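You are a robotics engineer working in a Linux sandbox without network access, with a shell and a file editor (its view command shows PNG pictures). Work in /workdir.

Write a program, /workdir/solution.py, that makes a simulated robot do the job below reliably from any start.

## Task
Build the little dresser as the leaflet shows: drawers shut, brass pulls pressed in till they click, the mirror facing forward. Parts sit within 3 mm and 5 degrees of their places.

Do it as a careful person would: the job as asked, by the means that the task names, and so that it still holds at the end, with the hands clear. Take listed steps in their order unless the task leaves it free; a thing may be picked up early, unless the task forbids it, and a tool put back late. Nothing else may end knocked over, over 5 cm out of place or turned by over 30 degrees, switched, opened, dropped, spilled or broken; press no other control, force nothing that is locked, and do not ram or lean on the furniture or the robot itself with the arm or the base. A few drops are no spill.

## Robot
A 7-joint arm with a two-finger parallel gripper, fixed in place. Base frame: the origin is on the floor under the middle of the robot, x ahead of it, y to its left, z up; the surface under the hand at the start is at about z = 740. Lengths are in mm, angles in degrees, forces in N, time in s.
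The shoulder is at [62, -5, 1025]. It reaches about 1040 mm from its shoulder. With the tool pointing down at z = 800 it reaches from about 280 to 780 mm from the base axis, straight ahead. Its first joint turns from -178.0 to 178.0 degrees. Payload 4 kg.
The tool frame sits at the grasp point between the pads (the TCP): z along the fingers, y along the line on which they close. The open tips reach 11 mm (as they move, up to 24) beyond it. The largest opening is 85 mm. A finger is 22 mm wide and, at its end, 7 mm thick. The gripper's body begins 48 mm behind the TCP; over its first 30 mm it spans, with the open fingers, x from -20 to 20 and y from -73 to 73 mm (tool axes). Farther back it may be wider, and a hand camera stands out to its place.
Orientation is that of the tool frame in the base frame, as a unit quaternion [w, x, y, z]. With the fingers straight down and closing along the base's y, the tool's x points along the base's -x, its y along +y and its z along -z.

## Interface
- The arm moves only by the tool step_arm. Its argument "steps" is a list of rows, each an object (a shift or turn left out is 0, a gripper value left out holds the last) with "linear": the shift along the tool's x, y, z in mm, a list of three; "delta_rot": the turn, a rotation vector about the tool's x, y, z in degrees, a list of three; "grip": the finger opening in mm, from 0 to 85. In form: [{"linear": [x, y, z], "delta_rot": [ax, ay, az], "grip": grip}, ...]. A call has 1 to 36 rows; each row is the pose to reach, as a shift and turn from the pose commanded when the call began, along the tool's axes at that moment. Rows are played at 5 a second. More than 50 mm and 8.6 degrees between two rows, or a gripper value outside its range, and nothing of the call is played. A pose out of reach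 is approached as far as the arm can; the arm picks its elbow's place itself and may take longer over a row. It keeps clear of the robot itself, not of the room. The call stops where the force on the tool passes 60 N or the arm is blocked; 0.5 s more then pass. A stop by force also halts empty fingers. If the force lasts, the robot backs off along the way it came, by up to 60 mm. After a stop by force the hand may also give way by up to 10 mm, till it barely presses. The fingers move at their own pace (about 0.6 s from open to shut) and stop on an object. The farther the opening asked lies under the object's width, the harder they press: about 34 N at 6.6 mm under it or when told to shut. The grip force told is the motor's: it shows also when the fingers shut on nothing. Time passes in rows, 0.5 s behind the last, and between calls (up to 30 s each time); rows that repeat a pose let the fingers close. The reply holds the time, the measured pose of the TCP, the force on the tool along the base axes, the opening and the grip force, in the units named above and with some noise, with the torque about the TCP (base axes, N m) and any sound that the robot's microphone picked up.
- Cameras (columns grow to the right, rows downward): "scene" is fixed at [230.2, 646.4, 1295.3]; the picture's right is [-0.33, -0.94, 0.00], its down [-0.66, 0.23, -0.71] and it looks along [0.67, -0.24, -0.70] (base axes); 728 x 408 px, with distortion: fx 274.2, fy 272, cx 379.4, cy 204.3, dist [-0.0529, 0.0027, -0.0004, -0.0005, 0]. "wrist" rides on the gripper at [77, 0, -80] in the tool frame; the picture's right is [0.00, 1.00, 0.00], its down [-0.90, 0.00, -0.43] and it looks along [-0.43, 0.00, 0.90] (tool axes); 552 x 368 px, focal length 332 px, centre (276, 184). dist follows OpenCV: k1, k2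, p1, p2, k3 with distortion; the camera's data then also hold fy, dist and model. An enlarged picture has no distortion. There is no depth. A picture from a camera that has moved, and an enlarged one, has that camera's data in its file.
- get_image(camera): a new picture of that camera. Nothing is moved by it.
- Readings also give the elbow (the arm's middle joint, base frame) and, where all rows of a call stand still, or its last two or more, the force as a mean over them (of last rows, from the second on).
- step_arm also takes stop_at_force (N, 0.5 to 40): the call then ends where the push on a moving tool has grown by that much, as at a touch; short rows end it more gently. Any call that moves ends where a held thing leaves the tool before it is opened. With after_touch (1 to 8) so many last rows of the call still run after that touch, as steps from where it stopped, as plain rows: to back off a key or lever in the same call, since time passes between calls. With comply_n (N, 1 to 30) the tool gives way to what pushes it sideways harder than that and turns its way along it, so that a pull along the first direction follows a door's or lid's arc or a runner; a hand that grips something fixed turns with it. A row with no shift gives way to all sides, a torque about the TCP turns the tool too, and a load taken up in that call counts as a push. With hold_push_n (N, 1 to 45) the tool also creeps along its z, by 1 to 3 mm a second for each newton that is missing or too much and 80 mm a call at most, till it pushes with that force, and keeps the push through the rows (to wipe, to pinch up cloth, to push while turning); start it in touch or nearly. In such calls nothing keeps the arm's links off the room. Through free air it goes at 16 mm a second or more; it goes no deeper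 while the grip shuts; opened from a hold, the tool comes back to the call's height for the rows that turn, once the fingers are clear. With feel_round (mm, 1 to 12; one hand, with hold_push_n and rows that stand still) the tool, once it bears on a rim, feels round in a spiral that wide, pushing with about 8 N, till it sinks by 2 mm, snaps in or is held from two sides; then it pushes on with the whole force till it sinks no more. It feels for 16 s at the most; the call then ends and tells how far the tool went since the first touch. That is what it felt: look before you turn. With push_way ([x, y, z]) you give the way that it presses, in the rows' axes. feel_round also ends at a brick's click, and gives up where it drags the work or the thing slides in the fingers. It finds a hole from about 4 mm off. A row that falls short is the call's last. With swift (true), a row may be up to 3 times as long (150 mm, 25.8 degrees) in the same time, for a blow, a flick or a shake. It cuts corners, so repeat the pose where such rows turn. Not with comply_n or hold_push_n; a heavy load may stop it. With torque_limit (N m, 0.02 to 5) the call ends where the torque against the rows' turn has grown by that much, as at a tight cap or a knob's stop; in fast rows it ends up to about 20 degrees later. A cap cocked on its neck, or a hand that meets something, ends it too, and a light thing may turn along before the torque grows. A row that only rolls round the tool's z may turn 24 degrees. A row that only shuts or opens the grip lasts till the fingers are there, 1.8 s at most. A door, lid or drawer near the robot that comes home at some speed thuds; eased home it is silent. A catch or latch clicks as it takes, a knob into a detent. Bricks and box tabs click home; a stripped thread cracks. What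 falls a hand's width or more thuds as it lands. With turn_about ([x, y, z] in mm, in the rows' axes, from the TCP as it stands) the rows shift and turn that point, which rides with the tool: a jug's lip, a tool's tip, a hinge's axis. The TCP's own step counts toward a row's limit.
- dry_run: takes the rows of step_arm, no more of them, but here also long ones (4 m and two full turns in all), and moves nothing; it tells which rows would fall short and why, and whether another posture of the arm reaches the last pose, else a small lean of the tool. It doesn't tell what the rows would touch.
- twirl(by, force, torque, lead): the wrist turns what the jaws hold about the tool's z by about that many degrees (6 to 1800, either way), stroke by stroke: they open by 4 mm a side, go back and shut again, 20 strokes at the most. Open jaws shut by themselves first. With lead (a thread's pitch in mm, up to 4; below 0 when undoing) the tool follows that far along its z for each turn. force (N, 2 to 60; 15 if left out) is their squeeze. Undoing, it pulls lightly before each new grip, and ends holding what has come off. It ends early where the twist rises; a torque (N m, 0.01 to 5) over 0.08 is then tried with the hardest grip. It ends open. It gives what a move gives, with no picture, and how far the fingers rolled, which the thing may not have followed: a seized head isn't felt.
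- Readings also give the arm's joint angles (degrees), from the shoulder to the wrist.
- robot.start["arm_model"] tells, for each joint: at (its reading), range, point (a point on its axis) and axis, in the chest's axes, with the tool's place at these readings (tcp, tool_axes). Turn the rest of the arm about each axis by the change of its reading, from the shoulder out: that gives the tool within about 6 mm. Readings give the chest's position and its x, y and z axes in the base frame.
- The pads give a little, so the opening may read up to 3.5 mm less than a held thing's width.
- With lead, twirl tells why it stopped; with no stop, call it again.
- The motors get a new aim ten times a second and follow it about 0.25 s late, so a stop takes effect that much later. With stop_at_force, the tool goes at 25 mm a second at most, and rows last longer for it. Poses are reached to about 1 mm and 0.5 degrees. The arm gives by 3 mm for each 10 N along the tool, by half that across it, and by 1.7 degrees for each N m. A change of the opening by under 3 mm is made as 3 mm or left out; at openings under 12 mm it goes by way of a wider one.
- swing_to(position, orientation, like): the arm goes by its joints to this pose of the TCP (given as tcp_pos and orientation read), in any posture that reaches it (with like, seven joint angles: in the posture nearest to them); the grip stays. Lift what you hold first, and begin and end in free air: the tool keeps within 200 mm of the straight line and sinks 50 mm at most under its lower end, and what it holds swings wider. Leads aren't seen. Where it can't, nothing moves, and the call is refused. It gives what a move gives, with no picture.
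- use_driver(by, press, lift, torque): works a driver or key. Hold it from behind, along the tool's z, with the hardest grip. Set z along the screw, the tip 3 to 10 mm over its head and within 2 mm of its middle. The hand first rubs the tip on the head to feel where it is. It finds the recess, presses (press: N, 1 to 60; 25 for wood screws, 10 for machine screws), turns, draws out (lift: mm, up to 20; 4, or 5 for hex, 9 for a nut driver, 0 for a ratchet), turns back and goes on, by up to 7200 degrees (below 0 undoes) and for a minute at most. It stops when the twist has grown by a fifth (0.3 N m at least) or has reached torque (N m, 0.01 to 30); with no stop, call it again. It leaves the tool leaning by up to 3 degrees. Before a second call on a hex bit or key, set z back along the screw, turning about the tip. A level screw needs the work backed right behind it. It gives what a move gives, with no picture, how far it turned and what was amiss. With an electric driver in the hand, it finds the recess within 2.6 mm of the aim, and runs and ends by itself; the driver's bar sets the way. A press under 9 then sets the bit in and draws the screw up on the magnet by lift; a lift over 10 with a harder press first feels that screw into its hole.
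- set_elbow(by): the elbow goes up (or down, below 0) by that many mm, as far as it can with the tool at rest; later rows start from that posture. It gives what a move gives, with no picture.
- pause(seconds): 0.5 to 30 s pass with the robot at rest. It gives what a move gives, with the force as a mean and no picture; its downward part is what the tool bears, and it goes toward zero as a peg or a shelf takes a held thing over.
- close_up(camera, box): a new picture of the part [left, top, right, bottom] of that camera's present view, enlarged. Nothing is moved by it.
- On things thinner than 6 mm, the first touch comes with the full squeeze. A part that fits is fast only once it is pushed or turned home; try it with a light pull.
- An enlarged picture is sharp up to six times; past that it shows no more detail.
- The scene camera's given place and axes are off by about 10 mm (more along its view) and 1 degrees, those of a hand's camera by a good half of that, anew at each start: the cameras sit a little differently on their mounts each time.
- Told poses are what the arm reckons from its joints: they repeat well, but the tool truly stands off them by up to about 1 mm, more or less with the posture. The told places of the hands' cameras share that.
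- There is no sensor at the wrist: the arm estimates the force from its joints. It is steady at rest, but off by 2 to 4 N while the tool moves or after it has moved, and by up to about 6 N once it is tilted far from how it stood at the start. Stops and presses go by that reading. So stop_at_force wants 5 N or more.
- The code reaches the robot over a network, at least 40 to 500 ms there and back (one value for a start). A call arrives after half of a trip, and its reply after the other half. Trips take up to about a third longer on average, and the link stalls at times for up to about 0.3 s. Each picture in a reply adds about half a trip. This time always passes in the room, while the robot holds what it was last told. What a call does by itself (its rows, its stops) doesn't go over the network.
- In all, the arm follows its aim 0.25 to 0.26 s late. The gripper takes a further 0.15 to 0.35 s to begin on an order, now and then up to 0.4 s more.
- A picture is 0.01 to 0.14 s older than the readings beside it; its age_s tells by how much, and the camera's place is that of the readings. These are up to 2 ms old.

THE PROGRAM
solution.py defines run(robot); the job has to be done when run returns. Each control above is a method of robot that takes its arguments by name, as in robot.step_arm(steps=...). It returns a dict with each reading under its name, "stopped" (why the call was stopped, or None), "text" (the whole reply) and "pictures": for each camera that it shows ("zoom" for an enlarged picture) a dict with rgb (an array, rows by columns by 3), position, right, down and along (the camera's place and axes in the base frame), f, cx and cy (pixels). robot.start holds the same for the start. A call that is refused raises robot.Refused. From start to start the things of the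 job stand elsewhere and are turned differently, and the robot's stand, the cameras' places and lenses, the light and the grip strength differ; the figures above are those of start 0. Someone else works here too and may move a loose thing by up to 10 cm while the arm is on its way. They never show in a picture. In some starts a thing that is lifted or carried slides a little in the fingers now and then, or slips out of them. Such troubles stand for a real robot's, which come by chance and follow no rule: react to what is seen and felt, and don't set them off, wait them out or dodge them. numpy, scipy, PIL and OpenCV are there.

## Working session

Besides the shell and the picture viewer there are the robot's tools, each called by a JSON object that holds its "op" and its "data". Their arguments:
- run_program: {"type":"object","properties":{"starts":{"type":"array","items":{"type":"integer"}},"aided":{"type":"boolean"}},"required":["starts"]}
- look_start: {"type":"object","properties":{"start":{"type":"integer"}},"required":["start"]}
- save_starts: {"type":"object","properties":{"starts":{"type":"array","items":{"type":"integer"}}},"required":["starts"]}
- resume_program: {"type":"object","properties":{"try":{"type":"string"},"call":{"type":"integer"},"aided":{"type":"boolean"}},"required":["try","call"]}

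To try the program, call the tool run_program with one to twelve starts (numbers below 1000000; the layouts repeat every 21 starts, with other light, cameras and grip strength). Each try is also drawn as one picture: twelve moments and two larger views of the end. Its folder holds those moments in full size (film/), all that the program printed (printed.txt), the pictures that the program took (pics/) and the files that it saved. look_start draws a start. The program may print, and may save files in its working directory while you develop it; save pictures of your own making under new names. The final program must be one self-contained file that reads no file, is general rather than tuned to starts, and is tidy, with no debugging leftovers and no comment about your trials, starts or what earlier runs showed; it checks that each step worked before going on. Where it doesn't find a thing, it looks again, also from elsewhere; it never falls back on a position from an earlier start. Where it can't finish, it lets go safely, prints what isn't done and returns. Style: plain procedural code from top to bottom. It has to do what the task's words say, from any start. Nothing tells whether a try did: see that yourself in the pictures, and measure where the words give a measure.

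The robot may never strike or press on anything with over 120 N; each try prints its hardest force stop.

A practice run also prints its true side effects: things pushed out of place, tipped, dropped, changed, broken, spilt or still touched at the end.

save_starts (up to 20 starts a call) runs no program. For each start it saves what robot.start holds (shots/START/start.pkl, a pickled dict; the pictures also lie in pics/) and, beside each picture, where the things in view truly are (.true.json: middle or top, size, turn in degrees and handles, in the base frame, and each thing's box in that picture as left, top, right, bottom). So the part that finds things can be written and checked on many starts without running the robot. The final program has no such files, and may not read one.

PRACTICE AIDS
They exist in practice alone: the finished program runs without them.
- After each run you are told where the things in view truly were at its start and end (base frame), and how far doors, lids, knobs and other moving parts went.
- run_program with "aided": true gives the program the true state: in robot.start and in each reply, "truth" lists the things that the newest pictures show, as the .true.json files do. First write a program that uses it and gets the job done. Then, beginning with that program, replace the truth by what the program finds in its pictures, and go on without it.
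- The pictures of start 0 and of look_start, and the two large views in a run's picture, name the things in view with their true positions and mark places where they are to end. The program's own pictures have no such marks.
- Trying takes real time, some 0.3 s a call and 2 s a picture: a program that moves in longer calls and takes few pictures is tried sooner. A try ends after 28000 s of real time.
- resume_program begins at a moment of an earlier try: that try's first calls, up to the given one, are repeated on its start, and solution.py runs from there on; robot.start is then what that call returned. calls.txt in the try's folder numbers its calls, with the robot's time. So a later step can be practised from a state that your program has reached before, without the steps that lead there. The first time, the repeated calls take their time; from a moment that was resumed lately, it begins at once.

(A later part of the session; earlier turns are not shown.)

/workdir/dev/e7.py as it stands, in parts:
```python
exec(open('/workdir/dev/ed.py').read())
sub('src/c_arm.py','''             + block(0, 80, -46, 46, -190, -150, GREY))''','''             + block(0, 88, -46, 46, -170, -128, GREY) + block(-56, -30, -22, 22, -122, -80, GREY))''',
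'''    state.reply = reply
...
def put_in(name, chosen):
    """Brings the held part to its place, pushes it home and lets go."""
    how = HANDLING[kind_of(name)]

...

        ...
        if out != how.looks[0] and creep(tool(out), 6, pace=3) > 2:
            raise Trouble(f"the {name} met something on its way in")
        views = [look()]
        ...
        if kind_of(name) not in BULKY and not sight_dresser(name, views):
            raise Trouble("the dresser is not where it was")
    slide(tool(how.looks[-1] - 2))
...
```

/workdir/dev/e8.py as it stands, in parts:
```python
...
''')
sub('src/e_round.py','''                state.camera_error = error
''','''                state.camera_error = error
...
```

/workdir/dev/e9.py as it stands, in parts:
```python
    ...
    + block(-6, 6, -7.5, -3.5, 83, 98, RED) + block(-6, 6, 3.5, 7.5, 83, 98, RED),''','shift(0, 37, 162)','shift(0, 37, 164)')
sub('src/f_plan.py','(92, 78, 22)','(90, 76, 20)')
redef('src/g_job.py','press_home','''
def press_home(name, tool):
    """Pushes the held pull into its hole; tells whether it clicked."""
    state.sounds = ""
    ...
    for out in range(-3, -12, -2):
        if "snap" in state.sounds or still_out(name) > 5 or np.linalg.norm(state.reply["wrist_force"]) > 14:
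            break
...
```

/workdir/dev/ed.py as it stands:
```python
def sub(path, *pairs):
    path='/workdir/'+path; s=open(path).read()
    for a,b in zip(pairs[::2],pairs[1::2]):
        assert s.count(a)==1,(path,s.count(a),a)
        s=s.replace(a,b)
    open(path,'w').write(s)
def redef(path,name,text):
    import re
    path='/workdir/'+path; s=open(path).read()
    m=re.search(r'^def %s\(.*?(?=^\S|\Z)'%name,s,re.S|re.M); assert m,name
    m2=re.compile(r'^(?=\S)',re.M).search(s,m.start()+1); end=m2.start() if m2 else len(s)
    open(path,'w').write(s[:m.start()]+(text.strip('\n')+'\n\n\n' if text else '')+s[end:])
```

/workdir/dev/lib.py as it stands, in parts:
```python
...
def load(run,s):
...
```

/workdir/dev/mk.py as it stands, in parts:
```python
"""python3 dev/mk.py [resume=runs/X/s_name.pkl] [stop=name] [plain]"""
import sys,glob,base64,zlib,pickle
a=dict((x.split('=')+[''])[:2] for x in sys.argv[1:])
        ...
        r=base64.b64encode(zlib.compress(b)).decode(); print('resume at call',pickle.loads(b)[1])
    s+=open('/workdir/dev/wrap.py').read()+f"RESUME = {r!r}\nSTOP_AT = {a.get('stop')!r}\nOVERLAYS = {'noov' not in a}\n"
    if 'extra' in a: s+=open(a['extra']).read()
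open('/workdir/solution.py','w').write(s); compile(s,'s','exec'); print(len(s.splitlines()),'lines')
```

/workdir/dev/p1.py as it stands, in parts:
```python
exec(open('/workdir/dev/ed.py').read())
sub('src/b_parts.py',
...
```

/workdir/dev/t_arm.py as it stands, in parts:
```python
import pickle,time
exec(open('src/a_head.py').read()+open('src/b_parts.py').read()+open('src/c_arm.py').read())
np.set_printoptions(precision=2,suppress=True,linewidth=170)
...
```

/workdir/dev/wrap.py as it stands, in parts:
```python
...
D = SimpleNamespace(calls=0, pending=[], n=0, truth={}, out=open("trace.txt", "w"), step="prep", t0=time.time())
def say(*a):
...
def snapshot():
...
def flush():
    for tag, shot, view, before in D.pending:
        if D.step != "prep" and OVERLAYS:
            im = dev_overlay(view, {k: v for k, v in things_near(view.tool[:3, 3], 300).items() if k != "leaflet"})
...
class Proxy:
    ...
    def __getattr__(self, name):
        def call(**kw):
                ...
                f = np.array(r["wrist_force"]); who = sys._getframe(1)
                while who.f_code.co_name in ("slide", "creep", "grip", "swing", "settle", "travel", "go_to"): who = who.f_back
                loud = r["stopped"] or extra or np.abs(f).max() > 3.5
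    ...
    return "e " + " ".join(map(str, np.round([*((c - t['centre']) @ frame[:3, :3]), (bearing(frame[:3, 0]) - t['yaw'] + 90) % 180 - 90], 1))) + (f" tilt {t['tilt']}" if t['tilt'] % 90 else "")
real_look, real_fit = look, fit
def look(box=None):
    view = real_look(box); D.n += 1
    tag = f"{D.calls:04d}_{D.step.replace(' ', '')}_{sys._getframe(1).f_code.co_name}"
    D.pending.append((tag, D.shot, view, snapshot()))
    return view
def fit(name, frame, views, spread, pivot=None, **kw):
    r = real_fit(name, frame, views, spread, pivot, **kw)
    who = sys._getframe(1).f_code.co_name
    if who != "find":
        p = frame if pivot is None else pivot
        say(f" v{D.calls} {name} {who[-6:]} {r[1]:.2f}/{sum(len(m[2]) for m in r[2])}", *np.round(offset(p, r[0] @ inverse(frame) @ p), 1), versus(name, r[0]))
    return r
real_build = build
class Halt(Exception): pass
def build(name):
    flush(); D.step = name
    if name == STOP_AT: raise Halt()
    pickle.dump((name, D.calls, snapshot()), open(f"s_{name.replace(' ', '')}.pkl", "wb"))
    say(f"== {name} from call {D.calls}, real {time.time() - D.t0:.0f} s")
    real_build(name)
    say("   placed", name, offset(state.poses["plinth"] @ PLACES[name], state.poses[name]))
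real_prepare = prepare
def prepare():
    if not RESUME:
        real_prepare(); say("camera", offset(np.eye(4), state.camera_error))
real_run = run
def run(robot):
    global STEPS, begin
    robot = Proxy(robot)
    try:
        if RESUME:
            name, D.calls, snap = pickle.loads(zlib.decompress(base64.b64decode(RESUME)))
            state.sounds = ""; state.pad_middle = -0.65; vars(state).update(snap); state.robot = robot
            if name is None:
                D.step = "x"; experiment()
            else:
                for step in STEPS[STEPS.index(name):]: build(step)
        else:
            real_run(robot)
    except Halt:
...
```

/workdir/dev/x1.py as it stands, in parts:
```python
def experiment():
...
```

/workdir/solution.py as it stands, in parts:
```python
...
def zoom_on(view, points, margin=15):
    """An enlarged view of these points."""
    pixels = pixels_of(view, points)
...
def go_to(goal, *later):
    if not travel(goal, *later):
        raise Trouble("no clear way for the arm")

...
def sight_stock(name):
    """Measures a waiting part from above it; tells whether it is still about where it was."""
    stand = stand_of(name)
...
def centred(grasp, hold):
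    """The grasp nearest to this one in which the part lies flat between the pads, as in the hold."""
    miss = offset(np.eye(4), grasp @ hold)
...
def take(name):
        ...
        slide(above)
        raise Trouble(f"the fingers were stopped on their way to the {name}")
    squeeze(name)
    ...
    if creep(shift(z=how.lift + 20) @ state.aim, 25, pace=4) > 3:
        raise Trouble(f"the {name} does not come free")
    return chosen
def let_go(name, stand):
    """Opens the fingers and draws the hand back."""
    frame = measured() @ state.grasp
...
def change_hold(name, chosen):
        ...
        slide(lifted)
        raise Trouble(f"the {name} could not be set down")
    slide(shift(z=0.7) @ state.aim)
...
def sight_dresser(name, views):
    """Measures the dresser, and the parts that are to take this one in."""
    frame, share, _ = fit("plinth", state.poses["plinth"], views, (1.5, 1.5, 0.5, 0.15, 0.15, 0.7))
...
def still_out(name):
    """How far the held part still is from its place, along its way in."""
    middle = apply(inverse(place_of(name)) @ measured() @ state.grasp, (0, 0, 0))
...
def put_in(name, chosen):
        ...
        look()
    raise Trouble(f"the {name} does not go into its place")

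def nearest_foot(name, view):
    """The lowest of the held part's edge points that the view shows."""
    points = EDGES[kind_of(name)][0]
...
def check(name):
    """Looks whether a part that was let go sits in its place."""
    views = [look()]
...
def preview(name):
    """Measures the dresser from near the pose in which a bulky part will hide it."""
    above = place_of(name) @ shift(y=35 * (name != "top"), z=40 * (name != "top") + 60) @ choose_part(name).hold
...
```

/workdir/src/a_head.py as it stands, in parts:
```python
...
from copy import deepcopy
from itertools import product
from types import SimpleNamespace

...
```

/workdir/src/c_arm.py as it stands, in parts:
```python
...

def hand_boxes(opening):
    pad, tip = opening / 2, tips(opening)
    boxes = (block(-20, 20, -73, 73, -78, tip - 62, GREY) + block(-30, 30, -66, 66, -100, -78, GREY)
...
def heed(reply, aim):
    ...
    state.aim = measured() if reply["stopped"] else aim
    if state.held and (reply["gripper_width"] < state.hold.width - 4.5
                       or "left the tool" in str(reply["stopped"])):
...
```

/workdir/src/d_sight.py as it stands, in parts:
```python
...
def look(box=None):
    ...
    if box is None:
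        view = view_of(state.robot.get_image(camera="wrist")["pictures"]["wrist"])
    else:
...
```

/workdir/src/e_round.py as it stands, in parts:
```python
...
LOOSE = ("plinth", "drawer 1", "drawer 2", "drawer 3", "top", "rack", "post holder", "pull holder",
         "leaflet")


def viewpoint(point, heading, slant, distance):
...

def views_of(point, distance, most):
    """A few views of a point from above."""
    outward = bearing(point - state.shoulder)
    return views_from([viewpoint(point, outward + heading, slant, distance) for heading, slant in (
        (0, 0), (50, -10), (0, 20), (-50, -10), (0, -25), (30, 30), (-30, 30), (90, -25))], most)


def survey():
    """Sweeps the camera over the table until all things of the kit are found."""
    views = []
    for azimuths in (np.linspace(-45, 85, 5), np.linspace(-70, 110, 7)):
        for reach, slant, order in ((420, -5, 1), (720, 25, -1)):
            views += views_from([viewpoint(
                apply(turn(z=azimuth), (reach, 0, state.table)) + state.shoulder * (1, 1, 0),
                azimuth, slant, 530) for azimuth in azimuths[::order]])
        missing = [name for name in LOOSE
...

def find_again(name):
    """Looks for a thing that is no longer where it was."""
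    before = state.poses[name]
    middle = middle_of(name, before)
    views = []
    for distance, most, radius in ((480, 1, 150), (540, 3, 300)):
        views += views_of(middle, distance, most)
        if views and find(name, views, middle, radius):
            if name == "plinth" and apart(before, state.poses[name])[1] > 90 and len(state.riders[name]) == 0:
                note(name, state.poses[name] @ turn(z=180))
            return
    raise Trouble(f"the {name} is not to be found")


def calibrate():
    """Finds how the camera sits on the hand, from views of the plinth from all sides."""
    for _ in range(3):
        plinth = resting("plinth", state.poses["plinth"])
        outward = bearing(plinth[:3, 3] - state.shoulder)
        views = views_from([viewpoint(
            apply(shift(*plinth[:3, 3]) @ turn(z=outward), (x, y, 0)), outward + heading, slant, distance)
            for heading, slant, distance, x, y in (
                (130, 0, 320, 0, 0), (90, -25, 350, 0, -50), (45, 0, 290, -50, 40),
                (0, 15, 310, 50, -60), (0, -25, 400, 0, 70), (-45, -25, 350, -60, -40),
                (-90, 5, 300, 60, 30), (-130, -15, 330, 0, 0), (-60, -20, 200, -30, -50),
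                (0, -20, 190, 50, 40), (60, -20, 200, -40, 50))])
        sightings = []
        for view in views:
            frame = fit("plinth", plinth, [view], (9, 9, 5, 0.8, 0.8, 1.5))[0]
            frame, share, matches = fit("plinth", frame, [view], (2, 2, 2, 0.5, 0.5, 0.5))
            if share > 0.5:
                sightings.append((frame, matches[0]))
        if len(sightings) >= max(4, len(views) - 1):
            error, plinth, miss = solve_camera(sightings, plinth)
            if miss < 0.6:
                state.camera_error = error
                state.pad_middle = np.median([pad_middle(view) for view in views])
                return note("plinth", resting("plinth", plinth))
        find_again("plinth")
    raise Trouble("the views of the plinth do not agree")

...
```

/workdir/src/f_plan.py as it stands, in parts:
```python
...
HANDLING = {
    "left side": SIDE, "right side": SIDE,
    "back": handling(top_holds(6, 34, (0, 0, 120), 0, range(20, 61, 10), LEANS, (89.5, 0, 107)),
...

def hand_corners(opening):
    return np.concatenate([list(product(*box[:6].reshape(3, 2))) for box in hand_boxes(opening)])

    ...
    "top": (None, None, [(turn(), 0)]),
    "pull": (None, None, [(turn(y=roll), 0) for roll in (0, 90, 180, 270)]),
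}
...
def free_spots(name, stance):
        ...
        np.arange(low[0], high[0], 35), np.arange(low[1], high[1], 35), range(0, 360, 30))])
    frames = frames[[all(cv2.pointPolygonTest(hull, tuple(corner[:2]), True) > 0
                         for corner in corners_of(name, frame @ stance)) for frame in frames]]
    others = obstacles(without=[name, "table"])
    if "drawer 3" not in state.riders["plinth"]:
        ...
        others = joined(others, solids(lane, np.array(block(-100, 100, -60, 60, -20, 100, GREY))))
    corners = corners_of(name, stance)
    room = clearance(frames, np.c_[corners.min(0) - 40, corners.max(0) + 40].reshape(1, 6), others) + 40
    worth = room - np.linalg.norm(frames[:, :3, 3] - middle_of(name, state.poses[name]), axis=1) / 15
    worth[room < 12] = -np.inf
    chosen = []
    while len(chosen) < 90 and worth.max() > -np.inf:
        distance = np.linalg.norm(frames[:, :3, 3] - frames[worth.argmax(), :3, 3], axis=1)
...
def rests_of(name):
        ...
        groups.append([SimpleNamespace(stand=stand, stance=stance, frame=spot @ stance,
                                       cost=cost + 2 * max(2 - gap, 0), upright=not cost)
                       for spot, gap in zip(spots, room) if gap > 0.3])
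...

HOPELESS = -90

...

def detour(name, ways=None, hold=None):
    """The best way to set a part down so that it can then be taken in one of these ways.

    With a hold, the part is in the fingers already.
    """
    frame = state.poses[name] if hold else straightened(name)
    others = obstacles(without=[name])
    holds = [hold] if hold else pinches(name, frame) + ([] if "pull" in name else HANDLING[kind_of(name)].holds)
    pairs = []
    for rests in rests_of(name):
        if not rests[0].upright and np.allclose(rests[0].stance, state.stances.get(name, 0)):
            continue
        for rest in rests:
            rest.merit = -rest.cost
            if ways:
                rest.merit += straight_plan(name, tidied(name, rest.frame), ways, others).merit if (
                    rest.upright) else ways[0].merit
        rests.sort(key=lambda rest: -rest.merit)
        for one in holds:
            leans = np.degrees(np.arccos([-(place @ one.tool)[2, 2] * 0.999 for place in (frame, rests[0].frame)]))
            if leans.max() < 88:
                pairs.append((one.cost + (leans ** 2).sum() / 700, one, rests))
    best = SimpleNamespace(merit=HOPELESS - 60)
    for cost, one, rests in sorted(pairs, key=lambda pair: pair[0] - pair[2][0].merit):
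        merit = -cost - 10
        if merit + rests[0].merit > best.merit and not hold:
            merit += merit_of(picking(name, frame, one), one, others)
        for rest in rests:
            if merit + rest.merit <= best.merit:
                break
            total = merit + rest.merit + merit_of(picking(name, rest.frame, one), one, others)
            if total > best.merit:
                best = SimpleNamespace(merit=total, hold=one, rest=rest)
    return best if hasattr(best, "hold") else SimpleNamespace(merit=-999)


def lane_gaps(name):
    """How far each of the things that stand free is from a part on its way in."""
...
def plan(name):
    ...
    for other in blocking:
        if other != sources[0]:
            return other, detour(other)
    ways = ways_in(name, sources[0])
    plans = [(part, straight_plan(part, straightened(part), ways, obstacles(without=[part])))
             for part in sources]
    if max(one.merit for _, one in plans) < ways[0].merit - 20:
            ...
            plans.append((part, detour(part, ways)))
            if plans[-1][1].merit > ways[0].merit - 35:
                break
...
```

```bash
cd /workdir && export OMP_NUM_THREADS=1 OPENBLAS_NUM_THREADS=1; cat > dev/p2.py <<'EOF'
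exec(open('/workdir/dev/ed.py').read())
redef('src/f_plan.py','detour','''
def detour(name, ways=None, hold=None):
    """The best way to set a part down so that it can then be taken in one of these ways.

    With a hold, the part is in the fingers already.
    """
    frame = state.poses[name] if hold else straightened(name)
    others = obstacles(without=[name])
    takes = [(0, hold)] if hold else [
        (merit_of(picking(name, frame, one), one, others) - one.cost, one)
        for one in pinches(name, frame) + ([] if "pull" in name else HANDLING[kind_of(name)].holds)]
    pairs = []
    for rests in rests_of(name):
        if not rests[0].upright and np.allclose(rests[0].stance, state.stances.get(name, 0)):
            continue
        for rest in rests if ways else ():
            rest.merit += (straight_plan(name, tidied(name, rest.frame), ways, others) if rest.upright
                           else ways[0]).merit
        rests.sort(key=lambda rest: -rest.merit)
        for merit, one in takes:
            tools = np.array([frame, rests[0].frame]) @ one.tool
            leans = np.degrees(np.arccos(-0.999 * tools[:, 2, 2]))
            if (merit > HOPELESS and leans[1] < 88
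                    and apply(tools[1], hand_corners(one.width))[:, 2].min() > state.table + 0.3):
                pairs.append((merit - 5 - leans @ leans / 700, one, rests))
    best = SimpleNamespace(merit=-999)
    pairs.sort(key=lambda pair: -pair[0] - pair[2][0].merit)
    for count, (merit, one, rests) in enumerate(pairs):
        if count > 12 and best.merit > pairs[0][0] + pairs[0][2][0].merit - 10 - count / 10:
            break
        for rest in rests:
            if merit + rest.merit > max(best.merit, HOPELESS):
                total = merit + rest.merit + merit_of(picking(name, rest.frame, one), one, others)
                if total > best.merit:
                    best = SimpleNamespace(merit=total, hold=one, rest=rest)
    return best
''')
sub('src/f_plan.py','''                                       cost=cost + 2 * max(2 - gap, 0), upright=not cost)''','''                                       merit=-cost - 2 * max(2 - gap, 0), upright=not cost)''',
'''for roll in (0, 90, 180, 270)]),''','''for roll in (0, 180)]),''',
'while len(chosen) < 90','while len(chosen) < 70','HOPELESS = -90','HOPELESS = -150',
'''def hand_corners(opening):''','''@cache
def hand_corners(opening):''',
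'ways[0].merit - 35','ways[0].merit - 40')
sub('src/a_head.py','from itertools import product\n','from functools import cache\nfrom itertools import product\n')
sub('src/c_arm.py','def hand_boxes(opening):','@cache\ndef hand_boxes(opening):')
redef('src/e_round.py','survey','''
def sweep(azimuths):
    """Views of the whole table, the near half first."""
    views = []
    for reach, slant, order in ((420, -5, 1), (720, 25, -1)):
        views += views_from([viewpoint(
            apply(turn(z=azimuth), (reach, 0, state.table)) + state.shoulder * (1, 1, 0),
            azimuth, slant, 530) for azimuth in azimuths[::order]])
    return views


def survey():
    """Sweeps the camera over the table until all things of the kit are found."""
    views = []
    for azimuths in SWEEPS:
        views += sweep(azimuths)
        missing = [name for name in LOOSE
                   if name not in state.poses and not find(name, views, state.shoulder, 900)]
        if not missing:
            break
    if set(missing) - {"leaflet"}:
        raise Trouble(f"not found: {', '.join(missing)}")
    state.unseen = 0
    return views
''')
sub('src/e_round.py','''         "leaflet")
''','''         "leaflet")
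SWEEPS = (np.linspace(-45, 85, 5), np.linspace(-70, 110, 7))
''')
redef('src/e_round.py','find_again','''
def find_again(name):
    """Looks for a thing that is no longer where it stood on the table; tells whether it was found."""
    before = state.poses[name]
    middle = middle_of(name, before)
    state.unseen = 0 if name in STEPS else 180
    views, found = [], False
    for distance, most, radius in ((480, 1, 150), (540, 3, 300)):
        if not found:
            views += views_of(middle, distance, most)
            found = bool(views) and find(name, views, middle, radius)
    if found and name == "plinth" and apart(before, state.poses[name])[1] > 90:
        note(name, state.poses[name] @ turn(z=180))
    state.unseen = 0
    return found


def seek(name):
    """Looks for a missing part, near where it last was and then all over the table."""
    last = np.r_[state.lost[name][:2], state.table + 20]
    distance = 130 + np.linalg.norm(np.ptp(corners_of(name), axis=0))
    state.unseen = 150
    for azimuths in (None, *SWEEPS):
        views = views_of(last, 300 + distance / 2, 3) if azimuths is None else sweep(azimuths)
        frame = locate(name, views)[0] if views else None
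        for _ in range(2 * (frame is not None)):
            state.poses[name], state.unseen = frame, 0
            views = views_of(middle_of(name, frame), distance, 4)
            del state.poses[name]
            guess, (frame, merit, sunk) = frame, locate(name, views, frame) if views else (frame, 0, 0)
            if np.linalg.norm(middle_of(name, frame) - middle_of(name, guess)) < 40:
                break
        if frame is not None and merit > 0.5:
            del state.lost[name]
            return note(name, tidied(name, frame))
    raise Trouble(f"the {name} is not to be found")
''')
redef('src/e_round.py','views_of','''
def views_of(point, distance, most):
    """A few views of a point from above, from ways that differ."""
    outward = bearing(point - state.shoulder)
    views, ways = [], []
    for slant, heading in ((-5, 0), *product((-28, 25), (70, -70, 0, 110, -110, 35, -35, 150, -150))):
        tool = viewpoint(point, outward + heading, slant, distance)
        camera = tool @ MOUNT
        if (len(views) < most and all(way @ camera[:3, 2] < 0.93 for way in ways)
                and cast(camera[:3, 3], point[None], things_near(point))[0] > 1 - 60 / distance
                and (found := views_from([tool]))):
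            views += found
            ways.append(camera[:3, 2])
    return views
''')
sub('src/e_round.py','''        find_again("plinth")
''','''        if not find_again("plinth"):
            break
''')
EOF
python3 dev/p2.py
cat > src/g_job.py <<'EOF'
# ---------------------------------------------------------------- measuring at close range

# How far a part may sit off its place in the dresser, or in its stand: shifts, then turns.
PLAY = {"left side": (0.4, 0.4, 0.2, 0.1, 0.5, 0.3), "right side": (0.4, 0.4, 0.2, 0.1, 0.5, 0.3),
        "back": (0.5, 0.4, 0.3, 0.3, 0.1, 0.2), "drawer": (0.8, 0.6, 0.4, 0.2, 0.1, 0.3),
        "top": (0.5, 0.5, 0.3, 0.1, 0.1, 0.3), "pull": (0.3, 0.5, 0.3, 0.3, 0.3, 0.3),
        "post": (0.3, 0.3, 0.2, 1.5, 1.5, 1), "mirror": (1.5, 0.5, 0.3, 2, 0.2, 0.4)}
STOCK_PLAY = {"left side": (0.6, 2, 0.3, 0.2, 1, 0.4), "right side": (0.6, 2, 0.3, 0.2, 1, 0.4),
              "back": (3, 1, 0.3, 4, 0.1, 0.6), "mirror": (3, 1, 0.3, 3, 0.1, 0.6),
              "post": (0.5, 0.5, 0.2, 2, 2, 1.5)}


def zoom_on(view, points, margin=15):
    """An enlarged view of these points."""
    pixels = pixels_of(view, points)
    size = np.array(view.free.shape[::-1], float)
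    low, high = np.clip(pixels.min(0) - margin, 0, size), np.clip(pixels.max(0) + margin, 0, size)
    half = size * np.clip(((high - low) / size).max(), 0.25, 0.6) / 2
    middle = np.clip((low + high) / 2, half, size - half)
    return look(box=list(np.r_[middle - half, middle + half]))


def brass_share(name, frame, view):
    """How much of a pull at this pose shows as brass."""
    points = apply(frame, SKINS["pull"][0])
    at = pixel_index(view, pixels_of(view, 0.8 * points + 0.2 * middle_of(name, frame)))
    return view.colours[at][view.free[at], BRASS].sum() / max(view.free[at].sum(), 100)


def sight_pull(name, view):
    """Measures a pull that lies in its pocket or on the table; tells whether it is there."""
    frame = state.poses[name]
    if stand_of(name) == name:
        pivot, spread = shift(*middle_of(name)), np.array([6, 2, 0, 0, 0, 12])
        if name not in state.stances:
            spread = np.array([1, 1, 0.2, 2, 2, 2])
        view = zoom_on(view, corners_of(name, frame), 40)
        for scale in (1, 0.15):
            frame = climb(name, frame, [clues(name, view)], pivot, scale * spread, 10, most=4000)[0]
        note(name, frame)
    return brass_share(name, frame, view) > 0.5


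def sight_stock(name):
    """Measures a waiting part from above it; tells whether it is still about where it was."""
    stand, kind = stand_of(name), kind_of(name)
    views = [look()]
    if stand != name and not refine(stand, views):
        if not find_again(stand):
            raise Trouble(f"the {stand} is not to be found")
        return False
    if kind == "pull":
        there = sight_pull(name, views[0])
    elif stand == name and name in state.stances and state.stances[name][2, 2] > 0.99:
        there = refine(name, views)
        if not there and find_again(name):
            return False
    else:
        views.append(zoom_on(views[0], corners_of(name, state.poses[name])))
        spread = STOCK_PLAY[kind] if stand != name and state.stances[name][2, 2] > 0.99 else (
            (1, 1, 1, 0.6, 0.6, 0.6) if name not in state.stances else (2.5, 2.5, 2.5, 2, 2, 2))
        frame, share, _ = fit(name, state.poses[name], views, spread)
        there = share > 0.4
        note(name, frame)
    if not there:
        lose(name, state.poses[name])
        raise Trouble(f"the {name} is not where it was")
    return True


def sight_dresser(name, views):
    """Measures the dresser, and the parts that are to take this one in."""
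    frame, share, _ = fit("plinth", state.poses["plinth"], views, (1.5, 1.5, 0.5, 0.15, 0.15, 0.7))
    if share < 0.45:
        raise Trouble("the dresser is not where it was")
    note("plinth", frame)
    for host in hosts_of(name):
        if host != "plinth":
            note(host, fit(host, state.poses[host], views, PLAY[kind_of(host)])[0])


def nearest_foot(name, view):
    """The lowest of the held part's edge points that the view shows."""
    points = apply(state.poses[name], EDGES[kind_of(name)][0] + EDGES[kind_of(name)][2])
    points = points[view.free[pixel_index(view, pixels_of(view, points))]
                    & (cast(camera_of(view)[:3, 3], points, {name: state.poses[name]})[0] > 0.999)]
    return points[points[:, 2] < points[:, 2].min(initial=1e6) + 10]


def sight_held(name, thorough):
    """Measures how the part sits in the fingers; gives the views.

    A thorough look also finds it where it has slid or turned between the pads.
    """
    views = [look()]
    if kind_of(name) == "pull":
        return views
    tool = views[0].tool
    pads = tool @ shift(z=8)
    droop = 1.2 if kind_of(name) == "drawer" else 0.3
    if thorough:
        along = np.cross(tool[:3, 1], (0, 0, 1))
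        starts = [shift(*(aside * along - (0, 0, down))) @ tool
                  for down, aside in product((0, 5, 10, 15, 20), (0, -5, 5))]
        starts += [pads @ turn(y=by) @ inverse(pads) @ tool for by in (-8, -5, -2.5, 2.5, 5, 8)]
        frames = [fit(name, start @ state.taken, views, (2, 0.7, 2 if i else 0.6, droop, 0.5, 0.3), pads)[0]
                  for i, start in enumerate(starts)]
        best = np.argmax([proof(name, frame, views[0]) + 2.5 * (i == 0) for i, frame in enumerate(frames)])
        if best or apart(tool @ state.taken, frames[0])[0] > 2:
            state.taken = centred(inverse(tool) @ frames[best], state.hold)
            state.poses[name] = tool @ state.taken
    foot = nearest_foot(name, views[0])
    if kind_of(name) not in BULKY and len(foot):
        views.append(zoom_on(views[0], foot, 60))
    frame, share, _ = fit(name, tool @ state.taken, views, (1.2, 0.7, 0.6, droop, 0.5, 0.3), pads)
    state.grasp, state.poses[name] = inverse(tool) @ frame, frame
    if not thorough and share < state.share - 0.1:
        return sight_held(name, True)
    state.share = share
    return views


# ---------------------------------------------------------------- handling the parts

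BULKY = ("drawer", "top")
NUDGES = ((0, 0), (0, 0), (0, -1.5), (0, 1.5), (1.3, -0.7), (-1.3, -0.7), (1.3, 0.7), (-1.3, 0.7))


def go_to(goal, *later):
    if not travel(goal, *later):
        raise Trouble("no clear way for the arm")


def centred(grasp, hold):
    """The grasp nearest to this one in which the part lies flat between the pads, as in the hold."""
    miss = offset(np.eye(4), grasp @ hold.tool)
    return pose((miss[0], state.pad_middle, miss[2]), miss[3:] * (0, 1, 0)) @ inverse(hold.tool)


def take(name, hold):
    """Takes a part up; tells whether it was still about where the hold was planned for."""
    grip(max(60, hold.opening))
    planned = picking(name, straightened(name), hold)
    go_to(*planned)
    if not sight_stock(name) or apart(planned[1], straightened(name) @ hold.tool)[0] > 10:
        return False
    above, on, lifted = picking(name, straightened(name), hold)
    grip(hold.opening)
    if creep(on @ shift(z=-20), 8, pace=5) > 2.5 or creep(on, 7) > 2.5:
        slide(above)
        raise Trouble(f"the fingers were stopped on their way to the {name}")
    if abs(grip(0) - hold.width + 1) > 3:
        grip(hold.opening)
        slide(above)
        raise Trouble(f"the fingers missed the {name}")
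    state.grasp = state.taken = centred(inverse(measured()) @ straightened(name), hold)
    move_to_stand(name, None, state.poses[name])
    state.held, state.hold = name, hold
    if creep(shift(z=lifted[2, 3] - on[2, 3]) @ state.aim, 20, pace=4) > 3:
        raise Trouble(f"the {name} does not come free")
    return True


def let_go(name, stand):
    """Opens the fingers and draws the hand back."""
    state.held = None
    move_to_stand(name, stand, measured() @ state.grasp)
    grip(state.hold.opening)
    creep(state.aim @ shift(z=-HOVER), 12, pace=5)


def wriggle(name, pose_at, start, end, way, swing):
    """Feeds the held part in slowly, swinging it a little to all sides; tells whether it went."""
    middle = shift(*middle_of(name))
    tools = []
    for i, out in enumerate(np.arange(start, end, -0.125)):
        aside = np.zeros(3)
        aside[way == 0] = swing * np.sin(2 * np.pi * i / np.array([11, 8]))
        wobble = pose(aside, (0, 0, 0.55 * np.sin(2 * np.pi * i / 6.3)))
        tools.append(pose_at(out) @ middle @ wobble @ inverse(middle) @ inverse(state.grasp))
    return follow(tools, stop_at_force=7)


def set_down(name, rest):
    """Brings the held part to a resting place and lets go."""
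    spot = inverse(state.poses[rest.stand]) @ rest.frame if rest.stand else None
    depth = HANDLING[kind_of(name)].lift if rest.stand else 0

    def pose_at(out):
        return shift(z=out) @ (upright(state.poses[rest.stand]) @ spot if rest.stand else rest.frame)

    def tool(out):
        return pose_at(out) @ inverse(state.grasp)

    go_to(tool(depth + 35), tool(0))
    for attempt in range(4):
        if kind_of(name) != "pull":
            views = sight_held(name, True)
            if rest.stand:
                refine(rest.stand, views)
        if creep(tool(depth + 5), 6, pace=4) < 2 or not rest.stand:
            if attempt:
                wriggle(name, lambda out: pose_at(out), depth + 2, depth - 4, np.array([0, 0, 1]), attempt / 2)
            if creep(tool(-2.5), 5, pace=1) < 7 or not rest.stand:
                slide(shift(z=0.7) @ state.aim)
                let_go(name, rest.stand)
                frame = shift(z=pose_at(0)[2, 3] - state.poses[name][2, 3]) @ state.poses[name]
                note(name, tidied(name, frame))
                state.stances[name] = rest.stance @ inverse(frame) @ state.poses[name]
                return
        slide(tool(depth + 12), 3)
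    raise Trouble(f"the {name} could not be set down")


def still_out(name):
    """How far the held part still is from its place, along its way in."""
    return (inverse(place_of(name)) @ measured() @ state.grasp)[:3, 3] @ HANDLING[kind_of(name)].way


def press_home(name, tool):
    """Pushes the held pull into its hole; tells whether it clicked."""
    creep(tool(-1), 8, pace=1.5)
    for out in range(-3, -12, -2):
        if "snap" in state.sounds or still_out(name) > 5 or np.linalg.norm(state.reply["wrist_force"]) > 14:
            break
        slide(tool(out), 2)
    return "snap" in state.sounds


def push_home(name, tool):
    """Pushes the held part home; tells whether it got there.

    A wide part that meets something at one end turns between the pads before any force is felt.
    """
    if kind_of(name) in ("back", "top", "mirror"):
        before = state.grasp
        creep(tool(max(HANDLING[kind_of(name)].looks[-1] - 21, -1.5)), 7, pace=1.5)
        sight_held(name, True)
        if abs(offset(inverse(before), inverse(state.grasp))[4]) > 1.8:
            return False
    return creep(tool(-2.5), 8, pace=2) < 6


def put_in(name, chosen):
    """Brings the held part to its place, pushes it home and lets go."""
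    how = HANDLING[kind_of(name)]
    aside = np.zeros(3)

    def pose_at(out):
        return on_way_in(name, out) @ shift(*aside) @ chosen.spin

    def tool(out):
        return pose_at(out) @ inverse(state.grasp)

    def sight(thorough):
        views = sight_held(name, thorough)
        if kind_of(name) not in BULKY:
            sight_dresser(name, views)

    go_to(*(lane_of(name) @ chosen.spin @ inverse(state.grasp)))
    sight(True)
    for out in how.looks[1:]:
        if creep(tool(out), 6, pace=3) > 2:
            raise Trouble(f"the {name} met something on its way in")
        sight(False)
    state.sounds = ""
    for attempt, aside[how.way == 0] in enumerate(NUDGES):
        mouth = how.looks[-1] - 5
        creep(tool(mouth + 3), 7)
        if attempt or kind_of(name) in ("back", "mirror"):
            wriggle(name, pose_at, mouth + 2, mouth - 3.5, how.way, 1.0 if attempt else 0.3)
        if (press_home if kind_of(name) == "pull" else push_home)(name, tool):
            return let_go(name, "plinth")
        slide(state.aim @ state.grasp @ inverse(chosen.spin) @ shift(*(how.looks[-1] - still_out(name)) * how.way)
              @ chosen.spin @ inverse(state.grasp), 3)
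        sight(True)
    slide(tool(how.looks[0]), 3)
    raise Trouble(f"the {name} does not go into its place")


def check(name):
    """Looks whether a part that was let go sits in its place."""
    views = [look()]
    note(name, place_of(name))
    sight_dresser(name, views)
    if kind_of(name) == "pull":
        share = brass_share(name, place_of(name), views[0])
    else:
        frame, share, _ = fit(name, place_of(name), views, np.maximum(PLAY[kind_of(name)], 0.7))
        note(name, frame)
    if share < 0.45:
        lose(name, state.poses[name])
        raise Trouble(f"the {name} does not show in its place")


# ---------------------------------------------------------------- the job

def prepare():
    """Finds the kit, and how the camera sits on the hand."""
    state.white = white_of(state.robot.start["pictures"]["wrist"]["rgb"])
    views = survey()
    calibrate()
    for name in LOOSE[1:]:
        if name in state.poses:
            refine(name, [best_view(middle_of(name, state.poses[name]), views)], (6, 6, 0.5, 0.1, 0.1, 1.5))
    state.outline = np.concatenate([corners_of(name, frame)[:, :2] for name, frame in state.poses.items()])
    choose_front()


def preview(name):
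    """Measures the dresser from near the pose in which a bulky part will hide it."""
    above = (place_of(name) @ (shift(z=60) if name == "top" else shift(y=35, z=100))
             @ ways_in(name, name)[0].hold.tool)
    sight_dresser(name, views_from([shift(z=up) @ above for up in (30, 0, 60)], 1))


def withdraw():
    """Draws the hand back and up."""
    if not state.held:
        grip(max(state.reply["gripper_width"], 30))
        creep(state.aim @ shift(z=-30), 12, pace=5)
    creep(waypoint(state.aim, state.table + (270 if not state.held else 0), 900)
          if not state.held else shift(z=50) @ state.aim, 15, pace=5)


def recover():
    """Empties the hand, finds what is missing, and measures the things on the table anew."""
    withdraw()
    if state.held:
        look()
        chosen = detour(state.held, hold=hold_of(inverse(state.grasp), state.hold.width, state.hold.opening, 0))
        if chosen.merit < HOPELESS:
            raise Trouble(f"there is no place to set the {state.held} down")
        set_down(state.held, chosen.rest)
    for name in list(state.lost):
        seek(name)
    views = views_of(middle_of("plinth", state.poses["plinth"]), 450, 2)
    if not refine("plinth", views, (6, 6, 0.5, 0.1, 0.1, 3)) and not find_again("plinth"):
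        raise Trouble("the dresser is not to be found")


def advance(name):
    """Makes one move towards having a part in its place."""
    part, chosen = plan(name)
    if chosen.merit < HOPELESS:
        raise Trouble(f"there is no way to take the {part}")
    if kind_of(name) in BULKY and not chosen.rest:
        preview(name)
    if take(part, chosen.hold):
        if chosen.rest:
            set_down(part, chosen.rest)
        else:
            put_in(name, chosen)
            check(name)


def build(name):
    """Gets a part into its place, trying anew after a mishap."""
    troubled = False
    for _ in range(12):
        try:
            if troubled:
                recover()
            troubled = False
            advance(name)
            if stand_of(name) == "plinth":
                return
        except Trouble as trouble:
            print(f"At the {name}: {trouble}.")
            troubled = True
    raise Trouble(f"the {name} could not be put in")


def run(robot):
    begin(robot)
    prepare()
    for name in STEPS:
        build(name)
EOF
python3 dev/t_plan.py 4 5 6 7 10 11 12 > /tmp/a.txt 2>&1 & python3 dev/t_plan.py 13 14 15 16 17 18 19; wait; cat /tmp/a.txt
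```

```text
13 {0: -111, 180: -130} re-1 le-1 bk-2 d1-9 d2-1 d3-1 tp0 [p1-45] p1-18 [p2-42] p2-15 [p3-42] p3-15 p1-2 p2-8 mr-3 5s 16s
14 {0: -313, 180: -126} re-1 le-1 bk-2 top:NONE d2-1 d3-1 tp0 [p1-45] p1-18 [p2-42] p2-15 [p3-42] p3-15 p1-2 p2-2 mr-1 6s 19s
15 {0: -118, 180: -126} re-1 le-1 bk-3 d1-9 d2-1 d3-1 tp0 [p1-51] p1-24 [p2-42] p2-15 [p3-42] p3-15 p1-2 p2-2 mr-3 6s 14s
16 {0: -106, 180: -105} re-1 le-1 bk-2 d1-9 d2-1 d3-1 tp0 [p1-48] p1-22 [p2-42] p2-15 [p3-44] p3-17 p10 p20 mr-1 5s 14s
17 {0: -109, 180: -1226} re-1 le-1 bk-3 d1-9 d2-1 d3-1 tp0 [p1-45] p1-19 [p2-42] p2-15 [p3-42] p3-15 p1-2 p2-2 mr-5 5s 18s
18 {0: -132, 180: -104} re-1 le-1 bk-2 d1-9 d2-1 d3-2 tp0 [p1-45] p1-18 [p2-42] p2-15 [p3-42] p3-15 p1-2 p2-2 mr-2 6s 16s
19 {0: -107, 180: -106} re-1 le-1 bk-2 d1-9 d2-1 d3-1 tp0 [p1-47] p1-20 [p2-42] p2-15 [p3-42] p3-15 p1-2 p2-2 mr-2 5s 15s
4 {0: -139, 180: -112} re-1 le-1 bk-3 d1-9 d2-1 d3-1 tp0 [p1-45] p1-18 [p2-42] p2-15 [p3-42] p3-15 p1-2 p2-2 mr-9 6s 17s
5 {0: -103, 180: -111} re-1 le-1 bk-2 d1-9 d2-1 d3-1 tp0 [p1-45] p1-18 [p2-42] p2-15 [p3-42] p3-15 p1-2 p2-2 mr-1 6s 18s
6 {0: -109, 180: -311} re-1 le-1 bk-2 d1-9 d2-1 d3-2 tp0 [p1-45] p1-18 [p2-42] p2-15 [p3-42] p3-15 p1-2 p2-2 mr-1 6s 17s
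7 {0: -112, 180: -122} re-1 le-1 bk-2 d1-9 d2-1 d3-3 tp0 [p1-45] p1-18 [p2-42] p2-15 [p3-42] p3-15 p1-2 p2-2 mr-2 5s 16s
10 {0: -105, 180: -125} re-1 le-1 bk-2 d1-9 d2-1 d3-1 tp0 [p1-45] p1-18 [p2-42] p2-15 [p3-42] p3-15 p1-2 p2-2 mr-2 6s 18s
11 {0: -117, 180: -117} re-1 le-1 bk-3 [d2-6] d1-9 d2-1 d3-1 tp0 [p1-45] p1-18 [p2-42] p2-15 [p3-42] p3-15 p10 p20 mr-3 5s 22s
12 {0: -128, 180: -107} re-1 le-6 bk-2 d1-9 d2-1 d3-1 tp0 [p1-45] p1-18 [p2-42] p2-15 [p3-42] p3-15 p10 p20 mr-1 5s 18s
```

```bash
cd /workdir && export OMP_NUM_THREADS=1 OPENBLAS_NUM_THREADS=1; cat > dev/p2.py <<'EOF'
exec(open('/workdir/dev/ed.py').read())
sub('src/f_plan.py','''    frames = frames[[all(cv2.pointPolygonTest(hull, tuple(corner[:2]), True) > 0
                         for corner in corners_of(name, frame @ stance)) for frame in frames]]
''','''    corners = corners_of(name, stance)
    frames = frames[[all(cv2.pointPolygonTest(hull, tuple(point[:2]), True) > 10
                         for point in apply(frame, 0.3 * corners)) for frame in frames]]
''','''    corners = corners_of(name, stance)
    room =''','''    room =''',
'''        if other != sources[0]:
            return other, detour(other)
''','''        if other != sources[0]:
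            aside = detour(other)
            if aside.merit > HOPELESS or lane_gaps(name)[other] < 2.5:
                return other, aside
''')
s=open('dev/wrap.py').read()
s=s[:s.index('real_look, real_fit')]+'''real_look, real_fit = look, fit
def look(box=None):
    view = real_look(box); D.n += 1
    tag = f"{D.calls:04d}_{D.step.replace(' ', '')}_{sys._getframe(1).f_code.co_name}"
    D.pending.append((tag, D.shot, view, snapshot()))
    return view
def fit(name, frame, views, spread, pivot=None, **kw):
    r = real_fit(name, frame, views, spread, pivot, **kw)
    f = sys._getframe(1); who = f.f_code.co_name
    if who not in ("find", "<listcomp>", "locate") and not (who == "sight_held" and spread[0] == 2):
        p = frame if pivot is None else pivot
        say(f" v{D.calls} {name} {who[-6:]} {r[1]:.2f}/{sum(len(m[2]) for m in r[2])}", *np.round(offset(p, r[0] @ inverse(frame) @ p), 1), versus(name, r[0]))
    return r
def wrap(fn, before=None, after=None):
    real = globals()[fn]
    def call(*a, **k):
        t = time.process_time(); b = before(*a, **k) if before else None
        r = real(*a, **k)
        if after: after(r, b, time.process_time() - t, *a, **k)
        return r
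    globals()[fn] = call
def tilt(frame): return round(float(np.degrees(np.arccos(np.clip(frame[2, 2], -1, 1)))))
def hold_text(p):
    return "none" if p.merit < -900 else f"{p.merit:.0f} w{p.hold.width} tool {offset(np.eye(4), p.hold.tool).round()} " + (f"rest {p.rest.stand} {p.rest.frame[:3, 3].round()} tilt {tilt(p.rest.frame)}" if p.rest else "")
def checkpoint(*a):
    flush(); pickle.dump((D.step, D.calls, snapshot()), open(f"c_{D.calls:04d}_{sys._getframe(2).f_code.co_name}.pkl", "wb"))
wrap("plan", checkpoint, lambda r, b, t, n: say(f"-- plan #{D.calls} {r[0]}", hold_text(r[1]), f"{t:.0f}s"))
wrap("locate", None, lambda r, b, t, n, v, g=None: say(f"-- locate #{D.calls} {n} views {len(v)} at {middle_of(n, r[0]).round()} tilt {tilt(r[0])} merit {r[1]:.2f} sunk {r[2]:.1f}", versus(n, r[0]), f"{t:.0f}s"))
wrap("sight_held", lambda *a: state.taken, lambda r, b, t, n, th: None if b is state.taken else say("-- slid", n, offset(np.eye(4), state.taken @ inverse(b)).round(1)))
wrap("sight_pull", None, lambda r, b, t, n, v: say(f" v{D.calls} {n} {r}", versus(n, state.poses[n])))
wrap("recover", lambda: (checkpoint(), say(f"-- recover #{D.calls} lost {list(state.lost)} held {state.held}")))
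wrap("brass_share", None, lambda r, b, t, *a: say(f"   brass {r:.2f}"))
real_print = print
def print(*a, file=None, **k):
    real_print(*a, file=file, **k)
    if file is None: real_print("##", *a, file=D.out, flush=True)
real_swing = swing
def swing(tool, joints):
    key = state.held and D.drops.get(state.held)
    if key and sys._getframe(3).f_code.co_name in ("put_in", "set_down"):
        how = key[0]
        if how[0] > 0:
            key[0] = (how[0] - 1, *how[1:])
        else:
            key.pop(0); by = offset(state.aim, tool); by *= min(1, how[1] / np.linalg.norm(by[:3]), 25 / np.linalg.norm(by[3:])); say("-- inject", how)
            rows = [{"linear": list(by[:3] * i / 5), "delta_rot": list(by[3:] * i / 5), "grip": 0 if i < 2 else 85} for i in range(1, 6)]
            state.robot.step_arm(steps=rows + 3 * rows[-1:])
            heed(state.robot.step_arm(steps=4 * [{"grip": 0}]), state.aim)
    real_swing(tool, joints)
real_build = build
class Halt(Exception): pass
def build(name):
    flush(); D.step = name
    if name == STOP_AT: raise Halt()
    say(f"== {name} from call {D.calls}, real {time.time() - D.t0:.0f} s")
    real_build(name)
    say("   placed", name, offset(state.poses["plinth"] @ PLACES[name], state.poses[name]))
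real_prepare = prepare
def prepare():
    if D.prep:
        keep = {k: getattr(state, k) for k in ("reply", "aim", "opening")}
        vars(state).update(D.prep); vars(state).update(keep)
        state.outline = np.concatenate([corners_of(name, frame)[:, :2] for name, frame in state.poses.items()])
        choose_front()
    else:
        real_prepare(); pickle.dump((None, 0, snapshot()), open("prep.pkl", "wb"))
    say("camera", offset(np.eye(4), state.camera_error))
real_run = run
def unpack(text): return pickle.loads(zlib.decompress(base64.b64decode(text)))
def run(robot):
    robot = Proxy(robot); D.drops = {}
    try:
        if RESUME:
            name, D.calls, snap = unpack(RESUME)
            vars(state).update(snap); state.robot = robot; D.drops = DROPS.get("resume", {})
            if "experiment" in globals():
                D.step = name or "x"; experiment()
            else:
                D.step = name
                if state.lost or state.held: recover()
                for step in STEPS[STEPS.index(name):]: build(step)
        else:
            D.start, D.prep = unpack(PREP).get(tuple(np.round(robot.start["pictures"]["scene"]["position"])), (None, None))
            D.drops = DROPS.get(D.start, {})
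            if "experiment" in globals():
                begin(robot); prepare(); experiment()
            else:
                real_run(robot)
    except Halt:
        pass
    except Exception as e:
        say(traceback.format_exc()); print("FAILED at", D.step, repr(e))
    flush(); print(f"calls {D.calls} real {time.time() - D.t0:.0f} s")
DROPS = {}
'''
s=s.replace('("slide", "creep", "grip", "swing", "settle", "travel", "go_to")','("slide", "follow", "creep", "grip", "swing", "settle", "travel", "go_to")')
s=s.replace('''        if D.step != "prep" and OVERLAYS:''','''        if D.step != "prep" and OVERLAYS:''')
open('dev/wrap.py','w').write(s)
sub('dev/mk.py','''    if 'extra' in a''','''    import json,os,numpy as np
    P={}
    for n in filter(None,a.get('prep','').split(',')):
        f=sorted(glob.glob(f'/workdir/runs/*_start{n}/prep.pkl')+glob.glob(f'/workdir/runs/019_start{n}/s_rightside.pkl'))[-1]
        P[tuple(np.round(json.load(open(os.path.dirname(f)+'/pics/000_scene.json'))['position']))]=(int(n),pickle.load(open(f,'rb'))[2])
    s+=f"PREP = {base64.b64encode(zlib.compress(pickle.dumps(P))).decode()!r}\\n"
    if 'extra' in a''')
EOF
python3 dev/p2.py; python3 dev/t_plan.py 14; cat runs/019_start28/pics/000_scene.json | head -c 400; python3 dev/mk.py prep=28,29 noov; python3 -m pyflakes solution.py 2>&1 | head
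```

```text
14 {0: -313, 180: -126} re-1 le-1 bk-2 [tp-5] d1-9 d2-1 d3-3 tp0 [p1-45] p1-18 [p2-42] p2-15 [p3-42] p3-15 p1-2 p2-2 mr-1 5s 19s
{"position": [230.4, 499.8, 1454.8], "right": [-0.0226, -0.9997, 0.0], "down": [-0.7247, 0.0164, -0.6889], "along": [0.6887, -0.0156, -0.7249], "f": 270.5, "cx": 379.4, "cy": 204.3, "fy": 268.3, "dist": [-0.0529, 0.0027, -0.0004, -0.0005, 0], "model": "radial", "age_s": 0.024}2134 lines
python3.13: No module named pyflakes
```

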